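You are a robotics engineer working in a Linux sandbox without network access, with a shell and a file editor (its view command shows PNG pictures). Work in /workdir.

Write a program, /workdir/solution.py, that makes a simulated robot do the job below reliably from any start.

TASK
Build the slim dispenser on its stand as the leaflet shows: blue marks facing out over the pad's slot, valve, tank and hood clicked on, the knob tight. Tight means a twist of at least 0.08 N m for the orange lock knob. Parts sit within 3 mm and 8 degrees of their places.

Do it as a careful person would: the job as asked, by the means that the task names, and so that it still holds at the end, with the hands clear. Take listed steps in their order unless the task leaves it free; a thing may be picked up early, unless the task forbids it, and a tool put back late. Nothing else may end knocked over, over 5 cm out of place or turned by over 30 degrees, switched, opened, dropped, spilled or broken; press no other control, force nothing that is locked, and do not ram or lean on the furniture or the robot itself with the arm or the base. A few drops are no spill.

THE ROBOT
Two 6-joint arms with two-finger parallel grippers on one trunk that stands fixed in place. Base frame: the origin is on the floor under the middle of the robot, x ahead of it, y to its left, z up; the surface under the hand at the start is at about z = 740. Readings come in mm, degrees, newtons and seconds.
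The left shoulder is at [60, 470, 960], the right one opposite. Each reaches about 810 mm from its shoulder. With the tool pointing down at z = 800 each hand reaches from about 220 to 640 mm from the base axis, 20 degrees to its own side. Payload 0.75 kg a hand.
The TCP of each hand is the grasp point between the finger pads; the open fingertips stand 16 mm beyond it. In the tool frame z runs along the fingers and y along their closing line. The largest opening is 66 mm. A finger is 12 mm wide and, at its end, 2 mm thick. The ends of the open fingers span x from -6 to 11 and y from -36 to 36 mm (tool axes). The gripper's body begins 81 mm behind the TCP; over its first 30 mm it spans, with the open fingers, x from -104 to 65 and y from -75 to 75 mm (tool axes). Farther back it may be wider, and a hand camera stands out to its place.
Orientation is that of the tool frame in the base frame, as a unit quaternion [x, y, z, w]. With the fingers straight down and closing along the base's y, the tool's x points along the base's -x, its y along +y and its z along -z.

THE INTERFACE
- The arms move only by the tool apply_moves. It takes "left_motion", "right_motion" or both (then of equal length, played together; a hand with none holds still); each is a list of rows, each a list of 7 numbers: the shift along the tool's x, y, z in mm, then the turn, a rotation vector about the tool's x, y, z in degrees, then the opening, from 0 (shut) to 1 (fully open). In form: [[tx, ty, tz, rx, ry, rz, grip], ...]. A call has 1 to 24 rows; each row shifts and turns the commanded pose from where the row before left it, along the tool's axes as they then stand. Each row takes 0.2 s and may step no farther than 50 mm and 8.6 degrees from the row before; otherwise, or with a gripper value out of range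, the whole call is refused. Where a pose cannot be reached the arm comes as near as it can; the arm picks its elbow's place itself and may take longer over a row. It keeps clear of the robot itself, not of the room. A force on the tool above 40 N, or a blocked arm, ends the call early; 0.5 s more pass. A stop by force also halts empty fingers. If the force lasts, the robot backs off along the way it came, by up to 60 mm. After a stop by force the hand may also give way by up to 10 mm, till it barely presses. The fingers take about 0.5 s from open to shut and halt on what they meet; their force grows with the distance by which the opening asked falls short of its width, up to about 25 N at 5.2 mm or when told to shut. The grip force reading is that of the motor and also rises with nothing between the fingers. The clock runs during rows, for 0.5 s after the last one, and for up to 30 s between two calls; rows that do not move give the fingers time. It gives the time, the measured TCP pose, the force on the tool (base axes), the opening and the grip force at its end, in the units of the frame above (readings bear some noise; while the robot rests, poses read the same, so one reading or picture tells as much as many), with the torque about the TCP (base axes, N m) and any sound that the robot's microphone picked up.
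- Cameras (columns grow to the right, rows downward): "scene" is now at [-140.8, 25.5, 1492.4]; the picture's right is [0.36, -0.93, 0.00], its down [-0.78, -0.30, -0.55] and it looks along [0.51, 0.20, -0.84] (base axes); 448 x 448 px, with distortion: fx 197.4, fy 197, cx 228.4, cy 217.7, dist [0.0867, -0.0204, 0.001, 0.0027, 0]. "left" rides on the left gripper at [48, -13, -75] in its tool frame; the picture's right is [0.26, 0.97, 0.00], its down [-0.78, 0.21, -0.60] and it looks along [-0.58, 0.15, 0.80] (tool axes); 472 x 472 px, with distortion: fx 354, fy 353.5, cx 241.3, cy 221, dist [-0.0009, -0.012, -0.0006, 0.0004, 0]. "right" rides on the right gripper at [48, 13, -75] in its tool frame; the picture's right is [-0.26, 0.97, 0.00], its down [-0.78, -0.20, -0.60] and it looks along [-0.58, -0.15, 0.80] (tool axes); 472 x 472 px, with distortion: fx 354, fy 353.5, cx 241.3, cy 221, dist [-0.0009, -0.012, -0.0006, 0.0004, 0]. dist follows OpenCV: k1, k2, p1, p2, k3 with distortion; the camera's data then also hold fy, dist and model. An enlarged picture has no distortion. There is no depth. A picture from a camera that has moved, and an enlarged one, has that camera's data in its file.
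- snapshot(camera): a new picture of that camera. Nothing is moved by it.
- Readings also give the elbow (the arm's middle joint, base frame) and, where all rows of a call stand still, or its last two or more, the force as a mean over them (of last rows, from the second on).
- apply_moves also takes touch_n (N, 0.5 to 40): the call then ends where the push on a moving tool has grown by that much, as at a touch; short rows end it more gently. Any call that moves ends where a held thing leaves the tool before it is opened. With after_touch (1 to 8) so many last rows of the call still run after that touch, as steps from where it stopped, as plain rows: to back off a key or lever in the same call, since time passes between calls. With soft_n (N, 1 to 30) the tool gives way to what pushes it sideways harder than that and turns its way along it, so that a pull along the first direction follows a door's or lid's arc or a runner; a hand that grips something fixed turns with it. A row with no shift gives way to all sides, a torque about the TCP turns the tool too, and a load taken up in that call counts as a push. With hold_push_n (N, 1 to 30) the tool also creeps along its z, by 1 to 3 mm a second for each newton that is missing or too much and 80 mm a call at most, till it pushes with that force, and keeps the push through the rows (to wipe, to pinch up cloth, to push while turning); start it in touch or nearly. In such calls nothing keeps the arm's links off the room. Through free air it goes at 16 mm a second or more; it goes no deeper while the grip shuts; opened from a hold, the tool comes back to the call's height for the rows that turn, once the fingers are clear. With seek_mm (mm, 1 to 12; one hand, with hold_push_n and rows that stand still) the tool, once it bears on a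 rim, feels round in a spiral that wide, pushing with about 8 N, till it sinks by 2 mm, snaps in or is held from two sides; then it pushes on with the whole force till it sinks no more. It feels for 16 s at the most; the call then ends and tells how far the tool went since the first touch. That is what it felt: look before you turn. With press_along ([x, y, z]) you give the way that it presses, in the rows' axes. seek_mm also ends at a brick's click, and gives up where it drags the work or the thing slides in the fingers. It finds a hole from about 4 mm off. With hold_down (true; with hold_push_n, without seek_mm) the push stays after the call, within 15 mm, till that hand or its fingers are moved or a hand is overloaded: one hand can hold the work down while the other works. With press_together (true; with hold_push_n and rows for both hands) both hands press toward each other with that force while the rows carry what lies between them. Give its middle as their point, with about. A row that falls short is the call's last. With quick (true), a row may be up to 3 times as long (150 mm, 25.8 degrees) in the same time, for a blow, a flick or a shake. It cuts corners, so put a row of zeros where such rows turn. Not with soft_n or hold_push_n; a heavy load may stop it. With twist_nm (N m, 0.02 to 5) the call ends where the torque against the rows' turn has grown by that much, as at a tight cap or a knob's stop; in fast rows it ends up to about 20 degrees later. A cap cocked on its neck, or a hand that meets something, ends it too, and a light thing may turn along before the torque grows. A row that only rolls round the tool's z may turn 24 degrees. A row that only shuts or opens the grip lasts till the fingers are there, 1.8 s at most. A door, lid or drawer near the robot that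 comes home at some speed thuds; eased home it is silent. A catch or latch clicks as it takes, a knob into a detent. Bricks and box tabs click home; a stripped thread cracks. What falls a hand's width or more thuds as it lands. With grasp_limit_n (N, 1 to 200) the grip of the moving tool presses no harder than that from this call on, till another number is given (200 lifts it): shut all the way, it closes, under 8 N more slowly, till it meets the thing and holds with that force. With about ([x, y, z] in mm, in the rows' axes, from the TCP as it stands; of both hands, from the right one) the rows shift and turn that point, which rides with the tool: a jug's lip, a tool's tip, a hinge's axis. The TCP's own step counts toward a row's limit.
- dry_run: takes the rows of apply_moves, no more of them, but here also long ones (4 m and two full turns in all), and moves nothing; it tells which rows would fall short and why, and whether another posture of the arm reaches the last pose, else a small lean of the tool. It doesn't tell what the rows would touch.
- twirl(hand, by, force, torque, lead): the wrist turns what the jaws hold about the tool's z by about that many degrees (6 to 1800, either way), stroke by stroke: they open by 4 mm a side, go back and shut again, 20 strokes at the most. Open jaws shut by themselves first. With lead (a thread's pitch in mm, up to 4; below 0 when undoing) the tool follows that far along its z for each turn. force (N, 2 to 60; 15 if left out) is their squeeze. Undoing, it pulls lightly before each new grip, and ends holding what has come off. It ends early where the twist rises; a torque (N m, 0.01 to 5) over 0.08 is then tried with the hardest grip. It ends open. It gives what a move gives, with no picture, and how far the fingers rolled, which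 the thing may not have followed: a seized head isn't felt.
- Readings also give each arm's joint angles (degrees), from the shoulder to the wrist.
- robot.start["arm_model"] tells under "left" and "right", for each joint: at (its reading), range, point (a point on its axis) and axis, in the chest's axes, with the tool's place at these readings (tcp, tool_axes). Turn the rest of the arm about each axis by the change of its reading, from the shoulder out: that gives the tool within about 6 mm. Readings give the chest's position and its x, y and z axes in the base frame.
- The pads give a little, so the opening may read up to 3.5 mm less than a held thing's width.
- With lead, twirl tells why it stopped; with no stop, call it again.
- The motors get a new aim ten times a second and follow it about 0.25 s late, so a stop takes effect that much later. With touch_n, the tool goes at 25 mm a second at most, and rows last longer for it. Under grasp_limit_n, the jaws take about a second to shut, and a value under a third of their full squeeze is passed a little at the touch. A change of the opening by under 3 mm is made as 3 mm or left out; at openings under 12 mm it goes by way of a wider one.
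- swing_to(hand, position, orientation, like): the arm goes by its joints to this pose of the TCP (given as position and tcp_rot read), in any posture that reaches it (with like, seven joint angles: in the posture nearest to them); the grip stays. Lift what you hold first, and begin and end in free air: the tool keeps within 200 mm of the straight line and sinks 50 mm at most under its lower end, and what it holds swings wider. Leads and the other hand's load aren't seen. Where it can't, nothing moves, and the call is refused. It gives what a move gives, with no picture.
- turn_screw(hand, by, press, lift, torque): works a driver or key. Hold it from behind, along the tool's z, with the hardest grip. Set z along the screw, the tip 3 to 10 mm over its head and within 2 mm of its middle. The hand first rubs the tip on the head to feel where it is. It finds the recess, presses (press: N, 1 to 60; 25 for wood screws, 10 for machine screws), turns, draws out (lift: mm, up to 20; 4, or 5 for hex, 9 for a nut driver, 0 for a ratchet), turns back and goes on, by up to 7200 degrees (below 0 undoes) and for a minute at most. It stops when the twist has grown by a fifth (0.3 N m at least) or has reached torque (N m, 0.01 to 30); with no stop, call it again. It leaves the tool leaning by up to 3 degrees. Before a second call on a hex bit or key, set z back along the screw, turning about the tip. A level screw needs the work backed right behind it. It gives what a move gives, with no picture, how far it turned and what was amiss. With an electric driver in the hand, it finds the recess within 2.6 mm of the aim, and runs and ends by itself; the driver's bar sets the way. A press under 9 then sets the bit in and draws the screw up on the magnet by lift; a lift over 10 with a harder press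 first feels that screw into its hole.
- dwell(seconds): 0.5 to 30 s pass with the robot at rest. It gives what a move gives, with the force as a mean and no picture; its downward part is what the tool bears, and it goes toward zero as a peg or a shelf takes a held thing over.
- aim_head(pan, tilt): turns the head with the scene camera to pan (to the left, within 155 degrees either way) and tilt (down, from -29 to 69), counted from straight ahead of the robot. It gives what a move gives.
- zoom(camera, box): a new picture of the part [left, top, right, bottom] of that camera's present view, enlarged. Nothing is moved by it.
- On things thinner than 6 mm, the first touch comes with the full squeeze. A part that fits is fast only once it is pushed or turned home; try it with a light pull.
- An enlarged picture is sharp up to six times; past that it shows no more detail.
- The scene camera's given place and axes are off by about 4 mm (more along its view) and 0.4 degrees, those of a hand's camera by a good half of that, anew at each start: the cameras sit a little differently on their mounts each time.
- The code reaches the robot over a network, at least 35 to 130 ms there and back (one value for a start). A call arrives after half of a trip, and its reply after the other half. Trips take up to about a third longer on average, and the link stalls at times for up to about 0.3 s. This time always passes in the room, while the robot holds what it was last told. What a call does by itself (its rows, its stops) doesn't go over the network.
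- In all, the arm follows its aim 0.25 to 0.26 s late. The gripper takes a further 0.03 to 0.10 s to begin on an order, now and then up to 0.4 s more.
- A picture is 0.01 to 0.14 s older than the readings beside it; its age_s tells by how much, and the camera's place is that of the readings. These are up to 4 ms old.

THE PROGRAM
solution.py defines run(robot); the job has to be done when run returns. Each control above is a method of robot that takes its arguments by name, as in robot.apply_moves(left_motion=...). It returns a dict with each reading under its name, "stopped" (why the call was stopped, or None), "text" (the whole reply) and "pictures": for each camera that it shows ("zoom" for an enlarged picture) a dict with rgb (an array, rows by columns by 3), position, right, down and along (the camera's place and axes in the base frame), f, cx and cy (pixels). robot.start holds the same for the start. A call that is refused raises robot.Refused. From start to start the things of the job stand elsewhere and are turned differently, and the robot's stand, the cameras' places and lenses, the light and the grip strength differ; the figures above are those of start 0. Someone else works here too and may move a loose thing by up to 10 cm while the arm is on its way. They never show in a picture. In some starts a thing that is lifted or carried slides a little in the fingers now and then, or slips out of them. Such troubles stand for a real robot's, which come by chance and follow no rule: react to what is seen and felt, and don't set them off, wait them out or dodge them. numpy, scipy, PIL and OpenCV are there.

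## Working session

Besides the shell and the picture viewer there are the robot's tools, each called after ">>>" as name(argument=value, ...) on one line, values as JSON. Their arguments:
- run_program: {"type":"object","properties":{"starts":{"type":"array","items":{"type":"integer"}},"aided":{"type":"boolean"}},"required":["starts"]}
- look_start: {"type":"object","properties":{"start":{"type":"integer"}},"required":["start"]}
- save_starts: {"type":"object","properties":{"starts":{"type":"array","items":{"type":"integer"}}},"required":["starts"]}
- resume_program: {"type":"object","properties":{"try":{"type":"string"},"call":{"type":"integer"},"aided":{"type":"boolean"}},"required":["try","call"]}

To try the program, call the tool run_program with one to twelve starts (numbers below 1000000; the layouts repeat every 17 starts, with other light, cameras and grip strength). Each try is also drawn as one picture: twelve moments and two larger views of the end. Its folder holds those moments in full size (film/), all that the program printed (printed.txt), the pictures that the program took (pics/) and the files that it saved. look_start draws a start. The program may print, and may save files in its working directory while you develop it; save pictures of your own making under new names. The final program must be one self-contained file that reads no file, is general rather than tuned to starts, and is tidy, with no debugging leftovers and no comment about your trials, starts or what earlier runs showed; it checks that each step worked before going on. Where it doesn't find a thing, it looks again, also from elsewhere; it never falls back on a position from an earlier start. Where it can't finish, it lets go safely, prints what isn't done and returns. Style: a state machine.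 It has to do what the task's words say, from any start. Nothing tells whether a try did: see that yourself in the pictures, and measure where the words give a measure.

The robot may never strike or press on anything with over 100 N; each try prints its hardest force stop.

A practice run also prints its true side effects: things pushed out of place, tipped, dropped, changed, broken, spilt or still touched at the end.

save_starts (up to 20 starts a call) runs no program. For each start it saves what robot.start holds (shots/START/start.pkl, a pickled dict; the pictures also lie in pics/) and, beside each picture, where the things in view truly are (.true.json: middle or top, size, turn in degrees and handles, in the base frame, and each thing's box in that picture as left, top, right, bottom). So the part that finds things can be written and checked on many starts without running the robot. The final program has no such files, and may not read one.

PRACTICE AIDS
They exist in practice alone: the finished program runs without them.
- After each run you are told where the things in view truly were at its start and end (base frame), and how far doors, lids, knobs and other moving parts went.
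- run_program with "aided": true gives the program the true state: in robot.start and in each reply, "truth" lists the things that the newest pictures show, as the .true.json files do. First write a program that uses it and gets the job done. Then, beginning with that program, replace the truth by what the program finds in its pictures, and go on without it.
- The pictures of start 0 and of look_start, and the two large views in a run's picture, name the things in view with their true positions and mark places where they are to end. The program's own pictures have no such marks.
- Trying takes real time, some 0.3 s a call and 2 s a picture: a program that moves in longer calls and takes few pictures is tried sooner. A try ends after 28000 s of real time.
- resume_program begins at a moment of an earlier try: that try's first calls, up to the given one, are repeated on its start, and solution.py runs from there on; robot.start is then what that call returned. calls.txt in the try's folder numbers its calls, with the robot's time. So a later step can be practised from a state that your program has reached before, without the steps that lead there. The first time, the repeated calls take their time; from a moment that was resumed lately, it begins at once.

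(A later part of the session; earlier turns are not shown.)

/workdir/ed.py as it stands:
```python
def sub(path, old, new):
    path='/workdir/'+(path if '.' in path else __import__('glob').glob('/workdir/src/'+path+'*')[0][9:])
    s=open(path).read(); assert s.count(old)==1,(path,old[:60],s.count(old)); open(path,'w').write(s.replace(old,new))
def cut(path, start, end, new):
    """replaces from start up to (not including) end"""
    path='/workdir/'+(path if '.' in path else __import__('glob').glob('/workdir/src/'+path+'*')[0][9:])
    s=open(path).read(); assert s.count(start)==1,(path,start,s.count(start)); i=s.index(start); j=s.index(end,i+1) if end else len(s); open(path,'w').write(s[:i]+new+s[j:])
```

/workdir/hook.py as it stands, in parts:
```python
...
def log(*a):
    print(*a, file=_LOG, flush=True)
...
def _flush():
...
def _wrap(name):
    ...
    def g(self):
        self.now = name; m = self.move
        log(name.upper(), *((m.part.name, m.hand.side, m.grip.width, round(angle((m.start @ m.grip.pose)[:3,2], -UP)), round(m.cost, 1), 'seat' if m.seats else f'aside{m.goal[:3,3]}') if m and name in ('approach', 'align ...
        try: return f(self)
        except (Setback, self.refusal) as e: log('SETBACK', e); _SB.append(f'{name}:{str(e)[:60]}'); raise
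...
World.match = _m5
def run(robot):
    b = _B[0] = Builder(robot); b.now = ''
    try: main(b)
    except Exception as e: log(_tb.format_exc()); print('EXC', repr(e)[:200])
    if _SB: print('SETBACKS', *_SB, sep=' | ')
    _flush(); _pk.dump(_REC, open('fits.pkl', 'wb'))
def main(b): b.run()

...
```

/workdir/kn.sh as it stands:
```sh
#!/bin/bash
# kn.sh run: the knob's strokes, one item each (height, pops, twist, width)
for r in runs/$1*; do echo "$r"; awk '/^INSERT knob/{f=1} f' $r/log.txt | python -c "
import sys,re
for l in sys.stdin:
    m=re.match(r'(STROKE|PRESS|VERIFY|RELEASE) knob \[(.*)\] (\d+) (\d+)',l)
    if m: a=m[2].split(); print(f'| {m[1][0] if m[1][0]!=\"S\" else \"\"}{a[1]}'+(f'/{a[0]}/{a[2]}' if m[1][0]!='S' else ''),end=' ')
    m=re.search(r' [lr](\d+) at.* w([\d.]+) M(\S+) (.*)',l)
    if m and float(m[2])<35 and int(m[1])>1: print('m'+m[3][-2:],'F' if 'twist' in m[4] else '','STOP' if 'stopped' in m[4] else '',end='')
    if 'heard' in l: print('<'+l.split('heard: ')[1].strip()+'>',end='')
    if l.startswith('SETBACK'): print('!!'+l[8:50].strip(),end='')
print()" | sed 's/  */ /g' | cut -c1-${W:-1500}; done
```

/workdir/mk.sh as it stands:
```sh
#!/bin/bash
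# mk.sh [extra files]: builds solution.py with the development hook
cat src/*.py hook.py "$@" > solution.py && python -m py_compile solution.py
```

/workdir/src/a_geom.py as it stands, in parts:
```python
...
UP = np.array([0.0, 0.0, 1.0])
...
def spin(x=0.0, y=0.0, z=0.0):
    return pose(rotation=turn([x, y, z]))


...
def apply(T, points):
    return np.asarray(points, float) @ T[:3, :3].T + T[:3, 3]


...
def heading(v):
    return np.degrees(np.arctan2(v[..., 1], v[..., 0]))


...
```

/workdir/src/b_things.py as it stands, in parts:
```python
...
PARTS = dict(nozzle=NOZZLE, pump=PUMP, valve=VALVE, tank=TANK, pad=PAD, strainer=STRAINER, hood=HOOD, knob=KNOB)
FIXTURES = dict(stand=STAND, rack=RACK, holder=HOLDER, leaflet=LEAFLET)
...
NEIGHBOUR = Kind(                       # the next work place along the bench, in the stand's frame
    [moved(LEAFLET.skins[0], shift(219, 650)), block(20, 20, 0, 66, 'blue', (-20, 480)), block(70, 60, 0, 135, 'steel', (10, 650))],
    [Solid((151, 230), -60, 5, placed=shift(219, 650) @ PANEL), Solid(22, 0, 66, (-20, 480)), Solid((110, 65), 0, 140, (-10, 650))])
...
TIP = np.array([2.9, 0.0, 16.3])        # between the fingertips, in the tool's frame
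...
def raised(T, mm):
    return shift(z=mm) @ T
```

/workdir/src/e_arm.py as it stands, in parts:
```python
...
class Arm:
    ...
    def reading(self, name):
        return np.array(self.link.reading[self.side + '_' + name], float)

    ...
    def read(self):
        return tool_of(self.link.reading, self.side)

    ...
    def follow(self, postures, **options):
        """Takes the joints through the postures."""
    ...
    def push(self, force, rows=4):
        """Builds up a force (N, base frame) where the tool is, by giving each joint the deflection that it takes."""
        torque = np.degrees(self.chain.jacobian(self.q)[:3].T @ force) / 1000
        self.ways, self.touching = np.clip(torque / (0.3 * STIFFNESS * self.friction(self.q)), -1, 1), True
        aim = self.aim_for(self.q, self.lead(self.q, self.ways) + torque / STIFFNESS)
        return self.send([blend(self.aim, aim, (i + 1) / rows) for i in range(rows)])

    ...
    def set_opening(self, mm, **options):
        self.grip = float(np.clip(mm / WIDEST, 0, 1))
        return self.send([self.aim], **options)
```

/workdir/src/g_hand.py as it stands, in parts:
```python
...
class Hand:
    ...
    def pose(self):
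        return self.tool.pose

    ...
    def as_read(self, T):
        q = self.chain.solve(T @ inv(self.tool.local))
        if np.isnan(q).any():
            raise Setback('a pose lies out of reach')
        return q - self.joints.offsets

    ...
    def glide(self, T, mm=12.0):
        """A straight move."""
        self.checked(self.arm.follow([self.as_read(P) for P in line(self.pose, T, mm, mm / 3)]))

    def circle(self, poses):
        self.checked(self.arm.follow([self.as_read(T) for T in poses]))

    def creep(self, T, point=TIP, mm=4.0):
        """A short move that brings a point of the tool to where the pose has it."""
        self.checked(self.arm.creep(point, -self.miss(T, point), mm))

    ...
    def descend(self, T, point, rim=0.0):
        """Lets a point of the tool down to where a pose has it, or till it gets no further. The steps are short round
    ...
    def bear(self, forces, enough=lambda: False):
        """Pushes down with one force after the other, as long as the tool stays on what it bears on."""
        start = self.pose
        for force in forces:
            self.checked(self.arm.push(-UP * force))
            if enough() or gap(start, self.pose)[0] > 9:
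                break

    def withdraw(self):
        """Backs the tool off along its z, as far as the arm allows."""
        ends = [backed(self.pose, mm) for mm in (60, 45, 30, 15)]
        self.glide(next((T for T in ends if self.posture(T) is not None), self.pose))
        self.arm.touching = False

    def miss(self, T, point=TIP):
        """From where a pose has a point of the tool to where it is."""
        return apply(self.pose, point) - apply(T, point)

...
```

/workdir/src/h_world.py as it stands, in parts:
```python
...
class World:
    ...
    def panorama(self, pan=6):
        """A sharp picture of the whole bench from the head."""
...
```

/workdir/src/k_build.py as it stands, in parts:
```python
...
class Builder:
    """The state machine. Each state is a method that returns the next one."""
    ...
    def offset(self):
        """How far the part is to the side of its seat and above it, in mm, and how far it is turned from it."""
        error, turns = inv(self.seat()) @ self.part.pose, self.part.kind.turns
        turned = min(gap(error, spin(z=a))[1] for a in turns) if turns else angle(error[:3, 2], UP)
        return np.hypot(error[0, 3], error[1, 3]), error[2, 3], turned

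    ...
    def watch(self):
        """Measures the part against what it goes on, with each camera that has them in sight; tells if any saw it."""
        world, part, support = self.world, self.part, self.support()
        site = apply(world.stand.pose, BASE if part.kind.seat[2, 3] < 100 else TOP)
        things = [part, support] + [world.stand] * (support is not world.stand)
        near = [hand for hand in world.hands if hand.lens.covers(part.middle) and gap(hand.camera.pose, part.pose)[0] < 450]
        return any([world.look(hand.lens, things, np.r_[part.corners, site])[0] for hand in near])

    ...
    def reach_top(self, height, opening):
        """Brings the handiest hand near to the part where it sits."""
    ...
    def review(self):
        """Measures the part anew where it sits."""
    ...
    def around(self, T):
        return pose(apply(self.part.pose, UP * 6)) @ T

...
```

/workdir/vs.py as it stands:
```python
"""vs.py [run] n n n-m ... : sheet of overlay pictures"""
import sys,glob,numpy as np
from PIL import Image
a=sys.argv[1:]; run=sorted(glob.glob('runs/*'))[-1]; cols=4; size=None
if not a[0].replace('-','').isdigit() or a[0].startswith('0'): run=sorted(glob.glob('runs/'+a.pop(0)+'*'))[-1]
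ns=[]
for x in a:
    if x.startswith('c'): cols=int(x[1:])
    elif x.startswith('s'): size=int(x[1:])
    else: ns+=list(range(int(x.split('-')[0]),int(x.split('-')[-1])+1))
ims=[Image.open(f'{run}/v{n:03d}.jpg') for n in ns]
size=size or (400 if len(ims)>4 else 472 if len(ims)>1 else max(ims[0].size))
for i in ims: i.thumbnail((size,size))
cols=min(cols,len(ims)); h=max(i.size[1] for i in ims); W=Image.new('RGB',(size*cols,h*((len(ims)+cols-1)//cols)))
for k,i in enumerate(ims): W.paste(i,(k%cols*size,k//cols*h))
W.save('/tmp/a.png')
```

```bash
cd /workdir && df -h . | tail -1; du -sh runs; cat >> hook.py <<'EOF'

# ---- checkpoints for resume_program
_CALLS = [0]
class _Counting:
    def __init__(self, robot): self._r = robot
    def __getattr__(self, n):
        v = getattr(self._r, n)
        if n in ('start', 'Refused') or not callable(v): return v
        def f(*a, **k):
            _CALLS[0] += 1; return v(*a, **k)
        return f
def _shared():
    d = {'K' + n: k for n, k in dict(FIXTURES, **PARTS, neighbour=NEIGHBOUR).items()}
    d.update({'S' + n[1:]: k.shape for n, k in list(d.items())})
    d.update({'C' + n: c for n, c in globals().items() if isinstance(c, type)})
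    return d
def _save(b, state):
    ids = {id(v): k for k, v in _shared().items()}
    ids[id(b.world.link.robot)] = 'robot'; ids[id(b.refusal)] = 'refusal'; ids[id(b.link.reading)] = 'reading'
    class P(_pk.Pickler):
        def persistent_id(self, o): return ids.get(id(o))
        def reducer_override(self, o):
            if 'C' + type(o).__name__ in ids.values() and not isinstance(o, (type, BaseException)):
                return object.__new__, (type(o),), {k: v for k, v in o.__dict__.items() if k not in ('solved', 'trouble')}
            return NotImplemented
    _os.makedirs('ck', exist_ok=True)
    with open(f'ck/{_CALLS[0]:04d}_{state}_{b.todo[0] if b.todo else ""}.pkl', 'wb') as f: P(f).dump(b)
def load(robot, run, call):
    import glob
    name = sorted(glob.glob(f'/workdir/runs/{run}*/ck/{call:04d}_*'), key=_os.path.getmtime)[-1]
    d = dict(_shared(), robot=robot, refusal=robot.Refused, reading=None)
    class U(_pk.Unpickler):
        def persistent_load(self, k): return d[k]
    b = U(open(name, 'rb')).load(); b.trouble = None; _CALLS[0] = call
    b.link.reading = robot.start if 'left_position' in robot.start else robot.dwell(seconds=0.5)
    for h in b.world.hands: h.arm.solved = (None, None)
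    return b, name.split('/')[-1][5:].rsplit('_', 1)[0]
RESUME = None
def run(robot):
    robot = _Counting(robot)
    if RESUME:
        b, state = load(robot, *RESUME); _B[0] = b; log('RESUMED', state)
        b.wake = getattr(b, state)
    else:
        b = _B[0] = Builder(robot)
    b.now = ''
    try: main(b)
    except Exception as e: log(_tb.format_exc()); print('EXC', repr(e)[:200])
    if _SB: print('SETBACKS', *_SB, sep=' | ')
    _flush(); _pk.dump(_REC, open('fits.pkl', 'wb'))
EOF
python - <<'EOF'
from ed import *
sub('hook.py', "        self.now = name; m = self.move\n", "        self.now = name; m = self.move; self.__dict__.pop('wake', None)\n        if name not in ('wake', 'grasp', 'lift', 'click', 'release') and not (name == 'stroke' and self.strokes % 4): _save(self, name)\n")
sub('hook.py', "f'cpu{_time.process_time():.0f}')", "f'cpu{_time.process_time():.0f} #{_CALLS[0]}')")
cut('hook.py', "def run(robot):\n    b = _B[0] = Builder(robot); b.now = ''", "def main(b): b.run()", "")
EOF
grep -n "def run\|def main" hook.py; cat src/d_kin.py | head -40
```

```text
/dev/vda        252G  2.7G   79G   4% /
1.2G	runs
106:def main(b): b.run()
161:def run(robot):
# --------------------------------------------------------------------------- arm kinematics

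TURNING = [0, 1, 3, 4, 5, 6]        # the joints that move, out of the seven that are read


class Chain:
    """Six turning joints with a ball wrist, in the base frame."""

    def __init__(self, model, chest):
        self.at = np.array(model['at'], float)[TURNING]
        self.limits = np.array(model['range'], float)[TURNING]
        self.points = apply(chest, np.array(model['point'], float)[TURNING])
        self.axes = np.array([unit(chest[:3, :3] @ a) for a in np.array(model['axis'], float)[TURNING]])
        u, _, vt = np.linalg.svd(np.array(model['tool_axes'], float).T)
        self.home = chest @ pose(model['tcp'], u @ vt)
        self.shoulder, elbow, wrist = self.points[1], self.points[2], self.points[4]
        self.upper, self.lower = np.linalg.norm(elbow - self.shoulder), np.linalg.norm(wrist - elbow)
        self.wrist = apply(inv(self.home), wrist)
        self.bend = angle(elbow - self.shoulder, wrist - elbow)
        self.rise = 90 - angle(elbow - self.shoulder, UP)
        self.azimuth = heading(wrist - self.shoulder)
        self.forearm = np.c_[self.axes[3], self.axes[2], np.cross(self.axes[3], self.axes[2])]
        self.outward = np.sign(self.axes[3] @ (wrist - elbow))

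    def links(self, q):
        """How each link has moved from its place in the model."""
        T, moves = np.eye(4), []
        for point, axis, change in zip(self.points, self.axes, q - self.at):
            R = turn(axis * change)
            T = T @ pose(point - R @ point, R)
            moves.append(T)
        return moves

    def tool(self, q):
        return self.links(q)[-1] @ self.home

    def jacobian(self, q):
        """Shift (mm) and turn (degrees) of the tool per degree of each joint."""
        moves = self.links(q)
        tcp = (moves[-1] @ self.home)[:3, 3]
```

```bash
cd /workdir && cat > x5.py <<'EOF'
def main(b):
    b.todo=['tank','hood','knob']; b.unheard=1
    f = Builder.stroke
    def g(self):
        if self.strokes and self.offset()[1] < 1.0:
            _save(self, 'stroke'); log('SAY stop', _CALLS[0]); raise _Stop
        return f(self)
    Builder.stroke = g
    try: b.run()
    except _Stop: pass
EOF
./mk.sh x5.py
```

```text
(no output)
```

>>> run_program(starts=[9], aided=true)

```text
start 9: the program ran to its end; ended at 475 s after 335 calls; force stops 0; side effects: none; picture: runs/033_start9/film.png
truly, at the start (base frame, mm): white nozzle middle [439.0, -43.0, 760.0], turned -172.0 degrees; blue pump middle [375.0, -150.0, 784.0], turned -90.0 degrees; grey push pad middle [485.0, -105.0, 775.0], turned -90.0 degrees; yellow strainer middle [313.0, -133.0, 758.0], turned -160.0 degrees; red valve middle [375.0, -200.0, 776.0], turned -90.0 degrees; dispenser tank body middle [320.0, 21.0, 768.0], turned -67.0 degrees; tank hood middle [427.0, 175.0, 757.0], turned 107.0 degrees; orange lock knob middle [347.0, 181.0, 747.0], turned 20.0 degrees; dispenser leaflet middle [654.0, -47.0, 873.0], turned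 -88.0 degrees
truly, at the end (base frame, mm): white nozzle middle [439.0, -43.0, 760.0], turned -172.0 degrees; blue pump middle [375.0, -150.0, 784.0], turned -90.0 degrees; grey push pad middle [485.0, -105.0, 775.0], turned -90.0 degrees; yellow strainer middle [313.0, -133.0, 758.0], turned -160.0 degrees; red valve middle [375.0, -200.0, 776.0], turned -90.0 degrees; dispenser tank body middle [470.0, 40.0, 853.0], turned -91.0 degrees; tank hood middle [470.0, 40.0, 936.0], turned 89.0 degrees; orange lock knob middle [470.0, 40.0, 953.0], turned -30.0 degrees; dispenser leaflet middle [654.0, -47.0, 873.0], turned -88.0 degrees
truly, parts that move: light switch rocker turns from -7 (shut) to 7 (open) degrees: 7 at the start, 7 to 7 on the way, 7 at the end
```

```bash
cd /workdir; ./kn.sh 033; awk '/^[A-Z_]+ /{st=$1" "$2} /heard|TRUE|SAY/{print st, $0}' runs/033*/log.txt | sed 's/  */ /g; s/\[ /[/g; s/lag\[[^]]*\]//' | cut -c1-130 | awk '/CLICK tank/{f=1} f' | grep -v "^\(LIFT\|CARRY\|ALIGN\|GRASP\)" | head -40; ls runs/033*/ck | tail -8; du -sh runs/033*/ck; tail -2 runs/033*/calls.txt
```

```text
runs/033_start9
<pop>| R5.4/0.8/0.3 | V5.4/0.8/0.3 | 6. m08 m06 | 5.5 m03 m06 | 5.1 m07 m03 | 4.5 m09 m10 | 4.2 m00 m04 | 3.8 m03 m07 | 3.5 m09 m04 | 3. m04 m07 | 2.7 m07 m04 | 2. m06 m04 | 1.9 m08 m05 | 1.6 m03 m03 | 1.2 m08 m06 
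CLICK tank t72 r4 at[460.6 23.6 925.2]  F[-0.8 1.6 21.9] w58.4 heard: snap
VERIFY tank TRUE body(470, 40, 852, 0)
INSERT hood TRUE hood(471, 40, 941, 0)
INSERT hood TRUE hood(470, 40, 941, 0)
INSERT hood TRUE hood(470, 41, 941, 0)
INSERT hood TRUE hood(470, 41, 937, 2)
CLICK hood t163 l4 at[462. 42.6 938. ]  F[3.4 -4.6 19.6] w54.8 heard: snap
VERIFY hood TRUE hood(470, 40, 935, 0)
INSERT knob t213 l1 at[462.8 43.5 969.4]  F[-2.1 2.4 1. ] w25.8 heard: pop
INSERT knob TRUE knob(470, 40, 956, 0)
STROKE knob TRUE knob(470, 40, 955, 0)
STROKE knob TRUE body(470, 40, 853, 0) hood(470, 40, 936, 0) knob(470, 40, 956, 0)
STROKE knob TRUE knob(470, 40, 955, 0)
STROKE knob TRUE knob(470, 40, 954, 0)
STROKE knob TRUE knob(470, 40, 953, 0)
SAY stop SAY stop 335
0204_insert_knob.pkl
0216_verify_knob.pkl
0218_wind_knob.pkl
0224_stroke_knob.pkl
0259_stroke_knob.pkl
0294_stroke_knob.pkl
0326_stroke_knob.pkl
0335_stroke_knob.pkl
3.9M	runs/033_start9/ck
334 472.9 s apply_moves
335 474.5 s apply_moves
```

```bash
cd /workdir && cat > x7.py <<'EOF'
RESUME=('033',335)
def tru(b, keys=('body','hood','knob')):
    t = b.link.reading.get('truth') or []
    t = t.get('things', []) if isinstance(t, dict) else t
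    return ' '.join(f"{k}:{th['centre'][2]:.0f}/{th['yaw']:.0f}" for k in keys for th in t if k in th['name'])
def axis_moment(b):
    arm = b.hand.arm
    return arm.reading('moment')[2] + np.cross(b.hand.pose[:3,3] - b.part.middle, arm.force)[2] / 1000
def main(b):
    hand = b.hand
    b.world.panorama()
    for force in (None, 1.5, 1.5, 1.5, 8, 8, 14, None):
        b.now='x'; b.review()
        for _ in range(2):
            if np.linalg.norm(hand.miss(b.around(b.arc[0]))) > 0.6:
                hand.creep(b.around(b.arc[0]))
        hand.arm.touching = True
        if force: hand.arm.set_opening(0, grasp_limit_n=force)
        path = [hand.as_read(raised(b.around(T), -i / len(b.arc))) for i, T in enumerate(b.arc)]
        out = f'SAY {force} h{b.offset()[1]:.1f} {tru(b)}:'
        for i in range(1, len(path), 4):
            hand.arm.follow(path[i:i+4])
            out += f' [{axis_moment(b):.2f} w{hand.width:.0f} {tru(b, ("knob",))[5:]}]'
        log(out)
        hand.arm.set_opening(42); hand.arm.touching = False
        hand.circle([b.around(T) for T in b.arc[::-1]])
    hand.withdraw(); b.tight=True; _save(b, 'verify'); log('SAY', _CALLS[0], tru(b))
EOF
./mk.sh x7.py
```

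```text
(no output)
```

>>> resume_program(try="033_start9", call=335, aided=true)

```text
start 9: the program ran to its end; ended at 606 s after 90 calls; force stops 0; side effects: sd hood is still touched; picture: runs/034_start9/film.png
truly, at the start (base frame, mm): white nozzle middle [439.0, -43.0, 760.0], turned -172.0 degrees; blue pump middle [375.0, -150.0, 784.0], turned -90.0 degrees; grey push pad middle [485.0, -105.0, 775.0], turned -90.0 degrees; yellow strainer middle [313.0, -133.0, 758.0], turned -160.0 degrees; red valve middle [375.0, -200.0, 776.0], turned -90.0 degrees; dispenser tank body middle [320.0, 21.0, 768.0], turned -67.0 degrees; tank hood middle [427.0, 175.0, 757.0], turned 107.0 degrees; orange lock knob middle [347.0, 181.0, 747.0], turned 20.0 degrees; dispenser leaflet middle [654.0, -47.0, 873.0], turned -88.0 degrees
truly, at the end (base frame, mm): white nozzle middle [439.0, -43.0, 760.0], turned -172.0 degrees; blue pump middle [375.0, -150.0, 784.0], turned -90.0 degrees; grey push pad middle [485.0, -105.0, 775.0], turned -90.0 degrees; yellow strainer middle [313.0, -133.0, 758.0], turned -160.0 degrees; red valve middle [375.0, -200.0, 776.0], turned -90.0 degrees; dispenser tank body middle [483.0, 46.0, 862.0], turned -88.0 degrees; tank hood middle [482.0, 51.0, 945.0], turned 92.0 degrees; orange lock knob middle [482.0, 52.0, 960.0], turned -43.0 degrees; dispenser leaflet middle [654.0, -47.0, 873.0], turned -88.0 degrees
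truly, parts that move: light switch rocker turns from -7 (shut) to 7 (open) degrees: 7 at the start, 7 to 7 on the way, 7 at the end
EXC Setback('the knob is not on its seat')
```

```bash
cd /workdir; grep "SAY\|heard\|stopped" runs/034*/log.txt | sed 's/  */ /g; s/\[ /[/g' | cut -c1-250; grep " t5[5-9]\| t6" runs/034*/log.txt | sed 's/  */ /g; s/\[ /[/g' | cut -c1-150 | head -50
```

```text
SAY None h0.5 body:853/-91 hood:936/89 knob:953/-30: [0.04 w42 953/-30] [0.06 w42 953/-30] [0.01 w42 953/-30] [0.06 w42 953/-30] [0.07 w42 953/-30] [0.02 w42 953/-30] [0.11 w42 953/-30]
SAY 1.5 h0.5 body:853/-90 hood:936/90 knob:953/-30: [0.12 w27 952/-48] [0.08 w27 952/-68] [0.06 w27 952/-88] [0.07 w27 952/-107] [0.04 w27 952/-127] [0.07 w27 952/-147] [0.08 w27 952/-166]
SAY 1.5 h0.1 body:853/-91 hood:936/89 knob:952/-166: [0.11 w26 952/174] [0.09 w26 952/154] [0.04 w26 952/134] [0.09 w26 952/115] [0.05 w26 952/95] [0.04 w26 952/75] [0.13 w26 952/55]
 t552 l4 at[474.5 46.8 973.1] lag[1.1 -0.4 -2.1 -0.2 -0.5 -0.1] F[2.2 -1.1 0.4] w24.4 stopped in row 4 (left hand): the held thing left the tool; the commanded pose is now the measured one
SAY 1.5 h-0.3 body:853/-91 hood:936/89 knob:952/55: [0.04 w26 952/36] [0.07 w26 952/16] [0.07 w26 952/-3] [0.05 w26 952/-22] [0.05 w26 952/-30] [0.11 w26 952/-30] [-0.06 w24 952/-30]
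SAY 8 h-0.5 body:853/-90 hood:937/90 knob:952/-29: [0.18 w26 952/-39] [0.15 w27 952/-39] [0.18 w27 952/-42] [0.10 w26 952/-43] [0.14 w27 952/-47] [0.19 w26 952/-47] [0.20 w27 952/-47]
 t590 l4 at[461. 44.3 967.3] lag[2.8 1.8 6.5 -0.5 -0.3 -0.4] F[-1.4 0.2 -0.1] w0.0 stopped in row 4 (left hand): the held thing left the tool; the commanded pose is now the measured one
 t591 l4 at[460.3 41.4 967. ] lag[3.8 7. 5.2 -0.4 -1.8 -18.5] F[0.1 0.8 0.8] w0.0 stopped in row 1 (left hand): the held thing left the tool; the commanded pose is now the measured one
SAY 8 h0.4 body:853/-91 hood:936/89 knob:952/-47: [0.15 w26 952/-47] [-0.03 w0 953/-46] [-0.06 w0 953/-47] [0.02 w0 953/-46] [0.06 w0 953/-46] [0.01 w0 953/-47] [0.10 w0 953/-47]
 t550 l4 at[473.5 49.4 976. ] lag[0.6 -0.8 -5. -0.3 0.1 -0.6] F[-3.8 3. 0.8] w26.2 
 t552 l4 at[474.5 46.8 973.1] lag[1.1 -0.4 -2.1 -0.2 -0.5 -0.1] F[2.2 -1.1 0.4] w24.4 stopped in row 4 (left hand): the held thing left the tool; the 
 t553 l1 at[474.8 46.6 972.1] lag[-0.3 0.2 1. -0.1 0. -0.3] F[1.2 -0.7 1.2] w42.4 
 t559 l24 at[458.6 42.1 961.4] lag[0.6 -3.6 -2.3 -0.2 0.2 -0.2] F[-2.4 3.7 0.1] w42.2 
 t560 l5 at[459.1 37. 959. ] lag[0.7 -1.7 -2.6 0. 0.2 -0.1] F[-3.4 5.7 -0.7] w42.2 
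 t562 l1 at[460.1 37. 962.1] lag[5.3 2.2 -2.2 0. 0.2 -0.1] F[-2.6 5.7 -0.8] w42.2 
 t562 l1 at[461.8 37. 961.5] lag[4.5 2.1 -2.9 -0.1 0.2 -0.2] F[-4. 5.5 -1.1] w42.2 
 t564 l1 at[463.3 35.6 960. ] lag[3. 3.5 -1.4 0.1 0.4 -0.1] F[1.3 -1.3 1.3] w26.4 {'grasp_limit_n': 8} 
 t566 l4 at[459.5 40.7 961.6] lag[3.4 3. 10.4 -0.5 -0.4 -0.6] F[3.5 -5.7 -1.3] w26.4 
 t567 l4 at[460.5 43.2 964.4] lag[3.4 3.3 9.6 -0.7 -0.6 -0.6] F[2.5 -4.2 -1.8] w26.6 
 t568 l4 at[464.1 46.5 967.6] lag[2.5 2.3 9.3 -0.8 -0.7 -0.6] F[2.4 -3.8 -1.7] w26.6 
 t570 l4 at[466.2 48.2 970.8] lag[6.6 -0.1 -0.2 -0.3 0. -0.3] F[-3.7 2.7 -1.5] w26.4 
 t571 l4 at[469.8 47.9 972.5] lag[6.4 0.8 -0.4 -0.1 -0.1 -0.2] F[-3.9 2.2 -0.8] w26.8 
 t573 l4 at[472.7 47.1 973.7] lag[5.6 1. -1.2 -0.3 -0. -0.5] F[-5.1 1.9 -2. ] w26.4 
 t574 l4 at[474.5 45.6 973.7] lag[4.4 1.7 -1.8 -0. 0.2 -0.5] F[-5.4 3.4 -1.2] w26.6 
 t575 l1 at[475.6 45. 974.3] lag[3.3 2.3 -2.4 -0.1 0.1 0.1] F[-2.6 1.3 -0.1] w41.6 
 t580 l24 at[459.2 41.9 964.4] lag[2.1 -3. -2. -0.1 0.2 -0.3] F[-1.9 4.2 -0.4] w41.6 
 t582 l5 at[460.9 38. 962.2] lag[0.8 -2.2 -2.8 -0.3 0.2 -0.1] F[-3. 5.4 -1.3] w41.6 
 t583 l1 at[461. 36.7 960.8] lag[0.6 -1.6 -2.2 -0.3 0.2 -0.3] F[-3.7 4.7 -1.1] w41.6 
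 t584 l1 at[461. 36.8 961.6] lag[0.3 -1.2 -0.4 -0.2 0.2 -0.4] F[-1.2 2. -0.9] w41.6 
 t586 l1 at[461.4 36.3 964.4] lag[-0.1 -0.7 -3.2 -0. 0.3 -0.8] F[1. -0.2 0.6] w26.2 {'grasp_limit_n': 8} 
 t587 l4 at[460.2 38.6 966.3] lag[2.6 4.6 5.3 -0.5 0. -0.8] F[1.3 -4.1 1.6] w26.0 
 t590 l4 at[461. 44.3 967.3] lag[2.8 1.8 6.5 -0.5 -0.3 -0.4] F[-1.4 0.2 -0.1] w0.0 stopped in row 4 (left hand): the held thing left the tool; the com
 t591 l4 at[460.3 41.4 967. ] lag[3.8 7. 5.2 -0.4 -1.8 -18.5] F[0.1 0.8 0.8] w0.0 stopped in row 1 (left hand): the held thing left the tool; the comm
 t593 l6 at[466.3 45.9 971.3] lag[3.8 1.8 -5.6 0.6 0.3 0.1] F[-4.5 3.1 0.8] w0.0 
 t595 l4 at[468.2 45.3 972.8] lag[5.2 2.9 -5.7 0.3 0.4 0. ] F[-4.2 2.4 2.1] w0.0 
 t596 l4 at[471.9 44.4 974.2] lag[3.7 3.2 -6.7 0.5 0.1 0.4] F[-1.8 1.1 0.6] w0.0 
 t598 l4 at[473.8 44.2 975.5] lag[2.7 2.3 -8.5 0.4 0.1 -0.2] F[-5.2 3.1 2. ] w0.0 
 t598 l1 at[475.8 44.3 976.4] lag[0.7 2.2 -9.4 0.7 0.3 -0.2] F[-1.3 0.9 3. ] w41.6 
 t604 l24 at[463.3 41.8 968.2] lag[-4.2 -3.4 -9.9 0.6 1.2 0.2] F[-2.3 3.4 2.4] w41.6 
 t606 l5 at[463.7 37.6 966.7] lag[-4. -2.5 -11. 0.4 1. 0.2] F[-2.6 4.1 4.3] w41.6 
```

```bash
cd /workdir && ls runs/034*/v*; python vs.py 034 2-7 c3 s460
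```

```text
runs/034_start9/v001.jpg
runs/034_start9/v002.jpg
runs/034_start9/v003.jpg
runs/034_start9/v004.jpg
runs/034_start9/v005.jpg
runs/034_start9/v006.jpg
runs/034_start9/v007.jpg
runs/034_start9/v008.jpg
```

View /tmp/a.png

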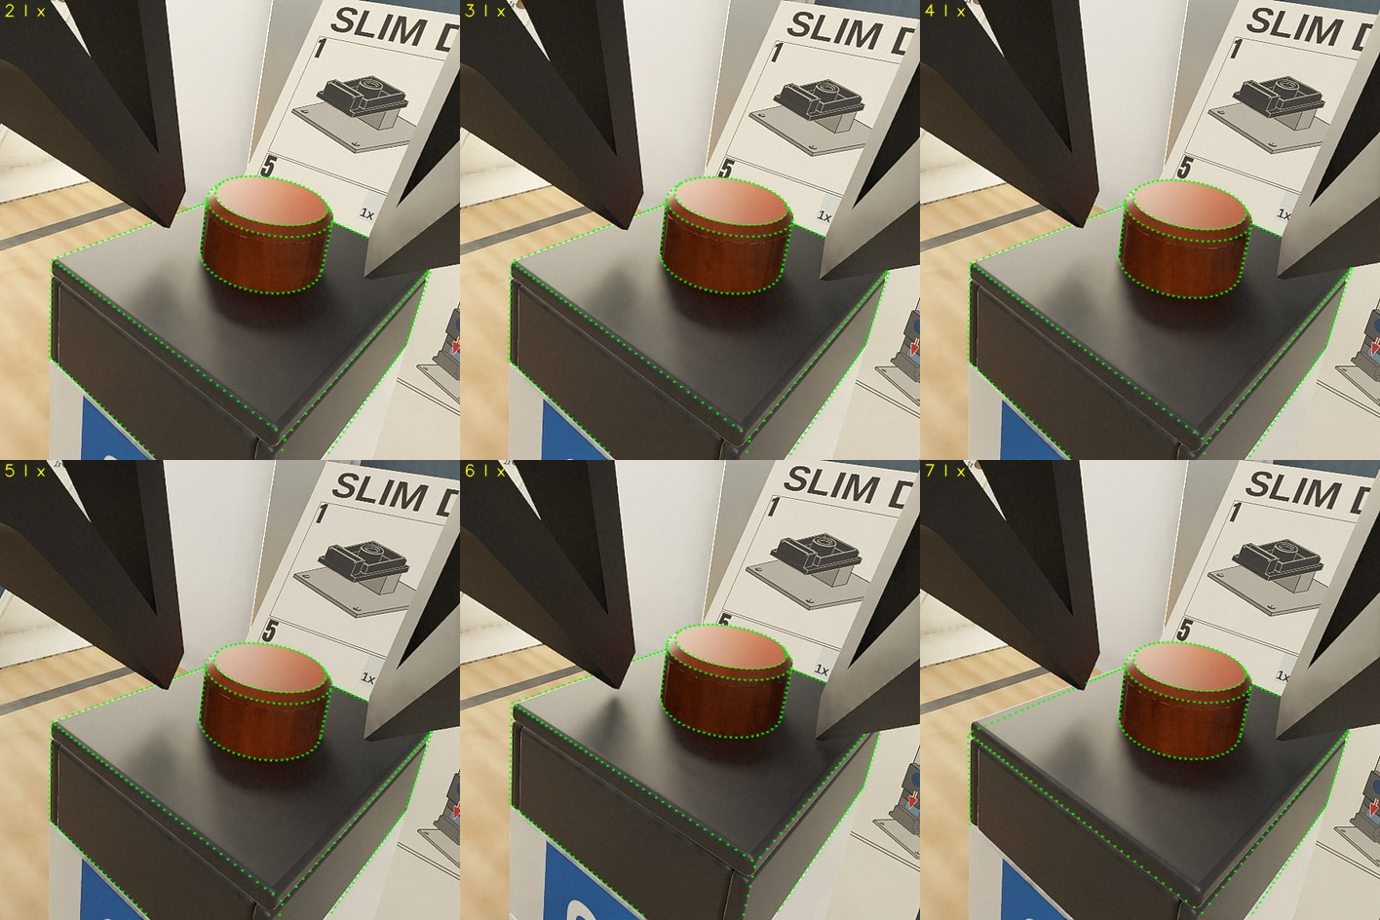

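```bash
cd /workdir
cat >> hook.py <<'EOF'
def tru(b, keys=('body','hood','knob')):
    t = b.link.reading.get('truth') or []
    t = t.get('things', []) if isinstance(t, dict) else t
    return ' '.join(f"{k}:{th['centre'][0]:.0f},{th['centre'][1]:.0f},{th['centre'][2]:.0f}/{th['yaw']:.0f}/{th['tilt']}" for k in keys for th in t if k in th['name'])
EOF
cat > x7.py <<'EOF'
RESUME=('033',335)
def presser(b, part, opening, height, forces):
    b.part = b.world.things[part]; b.now='x'
    b.reach_top(height, opening)
    hand, T = b.hand, b.arc[len(b.arc) // 2]
    if part == 'hood': T = min(b.arc, key=lambda T: abs(T[:3,1] @ b.part.pose[:3,0]))
    edge = TIP + (5 * (T[2, 0] < -0.1), 0, 0)
    def touching(above):
        return pose(apply(b.part.pose, UP * height) + UP * above - apply(T, edge)) @ T
    hand.glide(touching(30), 8); hand.glide(touching(10), 8); b.watch()
    hand.creep(touching(4), edge); hand.descend(touching(0), edge)
    b.world.panorama()
    n = b.link.snaps
    for f in forces:
        hand.bear((f,)); log('SAY', part, f, hand.arm.read[:3,3], hand.arm.force, tru(b), b.link.snaps)
    hand.bear((2,)); log('SAY', part, 2, hand.arm.read[:3,3], hand.arm.force, tru(b), b.link.snaps)
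    hand.glide(raised(hand.pose, 25), 15); hand.withdraw(); log('SAY', tru(b))
    return b.link.snaps > n
def main(b):
    b.hand.withdraw()
    presser(b, 'knob', 0, 14, (6, 12, 18, 24, 29)) or presser(b, 'hood', 40, 24, (6, 12, 18, 24, 29))
EOF
./mk.sh x7.py
```

```text
(no output)
```

>>> resume_program(try="033_start9", call=335, aided=true)

```text
start 9: the program ran to its end; ended at 526 s after 51 calls; force stops 0; side effects: none; picture: runs/035_start9/film.png
truly, at the start (base frame, mm): white nozzle middle [439.0, -43.0, 760.0], turned -172.0 degrees; blue pump middle [375.0, -150.0, 784.0], turned -90.0 degrees; grey push pad middle [485.0, -105.0, 775.0], turned -90.0 degrees; yellow strainer middle [313.0, -133.0, 758.0], turned -160.0 degrees; red valve middle [375.0, -200.0, 776.0], turned -90.0 degrees; dispenser tank body middle [320.0, 21.0, 768.0], turned -67.0 degrees; tank hood middle [427.0, 175.0, 757.0], turned 107.0 degrees; orange lock knob middle [347.0, 181.0, 747.0], turned 20.0 degrees; dispenser leaflet middle [654.0, -47.0, 873.0], turned -88.0 degrees
truly, at the end (base frame, mm): white nozzle middle [439.0, -43.0, 760.0], turned -172.0 degrees; blue pump middle [375.0, -150.0, 784.0], turned -90.0 degrees; grey push pad middle [485.0, -105.0, 775.0], turned -90.0 degrees; yellow strainer middle [313.0, -133.0, 758.0], turned -160.0 degrees; red valve middle [375.0, -200.0, 776.0], turned -90.0 degrees; dispenser tank body middle [470.0, 40.0, 852.0], turned -91.0 degrees; tank hood middle [470.0, 40.0, 935.0], turned 89.0 degrees; orange lock knob middle [470.0, 40.0, 951.0], turned -30.0 degrees; dispenser leaflet middle [654.0, -47.0, 873.0], turned -88.0 degrees; light switch rocker middle [835.0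, -100.0, 1193.0], turned to 7.0 degrees (shut -7.0, open 7.0)
truly, parts that move: light switch rocker turns from -7 (shut) to 7 (open) degrees: 7 at the start, 7 to 7 on the way, 7 at the end
```

```bash
cd /workdir; grep "SAY\|heard\|stopped" runs/035*/log.txt | sed 's/  */ /g; s/\[ /[/g' | cut -c1-200
```

```text
SAY knob 6 [468.1 44.2 981.9] [-1. 0.4 11.9] body:470,40,853/-91/0 hood:471,40,936/89/0 knob:471,40,952/-30/0 2
SAY knob 12 [468.2 44.7 981.5] [-0.7 1. 17.9] body:470,40,853/-91/0 hood:471,40,936/89/0 knob:471,40,952/-30/0 2
SAY knob 18 [467.3 44.1 980.4] [0.1 -0.7 22.8] body:470,40,852/-91/0 hood:470,40,935/89/0 knob:470,40,951/-30/0 2
SAY knob 24 [467.2 44.1 980.1] [0.9 -0.5 30.3] body:470,40,852/-91/0 hood:470,40,935/89/0 knob:470,40,951/-30/0 2
SAY knob 29 [467.2 43.8 979.9] [-1.9 0.2 33.9] body:470,40,852/-91/0 hood:470,40,935/89/0 knob:470,40,951/-30/0 2
SAY knob 2 [467. 43.6 980.6] [-2.8 2.1 7.8] body:470,40,852/-91/0 hood:470,40,935/89/0 knob:470,40,951/-30/0 2
SAY body:470,40,852/-91/0 hood:470,40,935/89/0 knob:470,40,951/-30/0
SAY hood 6 [468.9 39.8 960.4] [1.8 -0.9 10.3] body:470,40,852/-91/0 hood:470,40,935/89/0 knob:470,40,951/-30/0 2
 t518 l4 at[468.8 39.9 960.4] lag[-8.3 3.7 -36.9 2.4 3.8 0.2] F[0.9 0. 16.8] w40.0 heard: snap
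SAY hood 12 [468.8 39.9 960.4] [0.9 0. 16.8] body:470,40,852/-91/0 hood:470,40,935/89/0 knob:470,40,951/-30/0 3
SAY hood 18 [469. 39.7 960.2] [-0.2 3. 22.2] body:470,40,852/-91/0 hood:470,40,935/89/0 knob:470,40,951/-30/0 3
SAY hood 24 [469.4 39.6 960.1] [-2.2 3.4 28.6] body:470,40,852/-91/0 hood:470,40,935/89/0 knob:470,40,951/-30/0 3
SAY hood 29 [469.8 39.4 960. ] [-3.3 4.5 34.3] body:470,40,852/-91/0 hood:470,40,935/89/0 knob:470,40,951/-30/0 3
SAY hood 2 [469.7 39.5 961. ] [0.6 -1.4 12. ] body:470,40,852/-91/0 hood:470,40,935/89/0 knob:470,40,951/-30/0 3
SAY body:470,40,852/-91/0 hood:470,40,935/89/0 knob:470,40,951/-30/0
```

```bash
cd /workdir && python - <<'EOF'
s=open('x7.py').read()
s=s[:s.index('def main')]+'''
def puller(b, forces):
    b.part = b.world.things['hood']; b.now='x'
    b.reach_top(30, 66)
    hand = b.hand
    T = min(b.arc, key=lambda T: abs(T[:3,1] @ b.part.pose[:3,0]))
    yaw = heading(T[:3,1]) - heading(b.part.pose[:3,1]); yaw = (yaw + 90) % 180 - 90
    T = spin(z=-yaw) @ T
    G = lambda up: pose(apply(b.part.pose, UP * (12 + up))) @ T
    hand.glide(G(35), 8); b.watch(); hand.glide(G(17), 6); b.watch(); hand.creep(G(14)); hand.creep(G(0)); hand.creep(G(0))
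    hand.arm.touching = True
    hand.arm.set_opening(0, grasp_limit_n=200)
    b.world.panorama()
    log('SAY grip', hand.width, tru(b))
    z0 = hand.arm.read[2,3]
    for f in forces:
        hand.arm.push(UP * f); log('SAY pull', f, hand.arm.read[:3,3], hand.arm.force, tru(b), b.link.snaps, b.link.pops)
        if hand.arm.read[2,3] - z0 > 3: break
    for f in (2, 6, 10, 14, 18, 22, 26, 1):
        hand.arm.push(-UP * f); log('SAY push', f, hand.arm.read[:3,3], hand.arm.force, tru(b), b.link.snaps, b.link.pops)
    hand.arm.set_opening(66); hand.withdraw()
def main(b):
    b.hand.withdraw()
    presser(b, 'hood', 40, 24, (3, 6, 9, 12, 15, 18, 21, 24))
    puller(b, (1, 2, 3, 4, 5, 6, 8, 10, 12, 14, 16))
'''
open('x7.py','w').write(s)
EOF
./mk.sh x7.py
```

```text
(no output)
```

>>> resume_program(try="033_start9", call=335, aided=true)

```text
start 9: the program ran to its end; ended at 538 s after 58 calls; force stops 0; side effects: none; picture: runs/036_start9/film.png
truly, at the start (base frame, mm): white nozzle middle [439.0, -43.0, 760.0], turned -172.0 degrees; blue pump middle [375.0, -150.0, 784.0], turned -90.0 degrees; grey push pad middle [485.0, -105.0, 775.0], turned -90.0 degrees; yellow strainer middle [313.0, -133.0, 758.0], turned -160.0 degrees; red valve middle [375.0, -200.0, 776.0], turned -90.0 degrees; dispenser tank body middle [320.0, 21.0, 768.0], turned -67.0 degrees; tank hood middle [427.0, 175.0, 757.0], turned 107.0 degrees; orange lock knob middle [347.0, 181.0, 747.0], turned 20.0 degrees; dispenser leaflet middle [654.0, -47.0, 873.0], turned -88.0 degrees
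truly, at the end (base frame, mm): white nozzle middle [439.0, -43.0, 760.0], turned -172.0 degrees; blue pump middle [375.0, -150.0, 784.0], turned -90.0 degrees; grey push pad middle [485.0, -105.0, 775.0], turned -90.0 degrees; yellow strainer middle [313.0, -133.0, 758.0], turned -160.0 degrees; red valve middle [375.0, -200.0, 776.0], turned -90.0 degrees; dispenser tank body middle [470.0, 40.0, 852.0], turned -90.0 degrees; tank hood middle [470.0, 40.0, 935.0], turned 90.0 degrees; orange lock knob middle [470.0, 40.0, 951.0], turned -29.0 degrees; dispenser leaflet middle [654.0, -47.0, 873.0], turned -88.0 degrees
truly, parts that move: light switch rocker turns from -7 (shut) to 7 (open) degrees: 7 at the start, 7 to 7 on the way, 7 at the end
```

```bash
cd /workdir; grep "SAY\|heard\|stopped" runs/036*/log.txt | sed 's/  */ /g; s/\[ /[/g; s/knob:[^ ]*//' | cut -c1-150
```

```text
SAY hood 3 [468.9 41.1 961.8] [1.2 -1.3 8.7] body:470,41,853/-90/0 hood:470,41,936/90/0  2
SAY hood 6 [469.5 40.9 961.6] [2.4 -2.3 12.7] body:470,40,853/-90/0 hood:470,41,936/90/0  2
SAY hood 9 [469.2 40.9 961.5] [1.7 -2.5 16.1] body:470,40,853/-90/0 hood:470,41,936/90/0  2
SAY hood 12 [468.3 41.8 961. ] [0.9 0.9 19.2] body:470,41,853/-91/1 hood:469,42,936/90/1  2
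 t499 l4 at[468.4 41.3 960.5] lag[-11.1 5.1 -44.1 3.1 4.9 0.6] F[3.4 -3.8 21.1] w40.2 heard: snap
SAY hood 15 [468.4 41.3 960.5] [3.4 -3.8 21.1] body:470,40,852/-90/0 hood:470,40,935/90/0  3
SAY hood 18 [468.5 41.3 960.3] [0.6 -0.1 25.8] body:470,40,852/-90/0 hood:470,40,935/90/0  3
SAY hood 21 [468.7 41. 960.2] [2.3 -3.2 33. ] body:470,40,852/-90/0 hood:470,40,935/90/0  3
SAY hood 24 [468.6 41.1 960.1] [-1.4 3.1 28.6] body:470,40,852/-90/0 hood:470,40,935/90/0  3
SAY hood 2 [468.2 41.3 960.8] [0. 0. 7.1] body:470,40,852/-90/0 hood:470,40,935/90/0  3
SAY body:470,40,852/-90/0 hood:470,40,935/90/0 
SAY grip 55.2 body:470,40,852/-90/0 hood:470,40,935/90/0 
 t523 l4 at[462.6 40.4 945.9] lag[3.6 -2.4 13.8 -1.5 -1.6 0.1] F[-6.3 6.2 2.4] w55.2 heard: pop
SAY pull 1 [462.6 40.4 945.9] [-6.3 6.2 2.4] body:470,40,852/-90/0 hood:470,40,936/90/0  3 2
 t525 l4 at[465.1 38.4 951.5] lag[1.6 -0.7 15. -1.5 -1.2 0. ] F[2.1 -3.3 -0.7] w55.2 heard: pop
SAY pull 2 [465.1 38.4 951.5] [2.1 -3.3 -0.7] body:471,39,854/-91/1 hood:472,38,942/89/1  3 3
SAY push 2 [463. 40.1 947.2] [-2.1 1.8 3.5] body:470,40,853/-90/0 hood:470,40,937/90/0  3 3
SAY push 6 [462.8 40.3 946.9] [-0.4 1.1 8.8] body:470,40,853/-90/0 hood:470,40,937/90/0  3 3
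SAY push 10 [463.1 40.2 946.6] [-2. 2.6 15.8] body:470,40,853/-90/0 hood:470,40,937/90/0  3 3
 t530 l4 at[463. 39.9 944.7] lag[-9.4 5.6 -38.3 2.9 4. 0.3] F[-1.9 2.6 17.4] w55.2 heard: snap, snap
SAY push 14 [463. 39.9 944.7] [-1.9 2.6 17.4] body:470,40,852/-90/0 hood:470,40,935/90/0  5 3
SAY push 18 [463. 39.7 944.5] [-0.6 2.4 23.8] body:470,40,852/-90/0 hood:470,40,935/90/0  5 3
SAY push 22 [463.1 39.6 944.3] [-1.6 4.3 26.5] body:470,40,852/-90/0 hood:470,40,935/90/0  5 3
SAY push 26 [463.5 39.4 944.3] [-2.4 6. 30.5] body:470,40,852/-90/0 hood:470,40,935/90/0  5 3
SAY push 1 [462.9 39.9 945. ] [-1.1 0.3 -1. ] body:470,40,852/-90/0 hood:470,40,935/90/0  5 3
```

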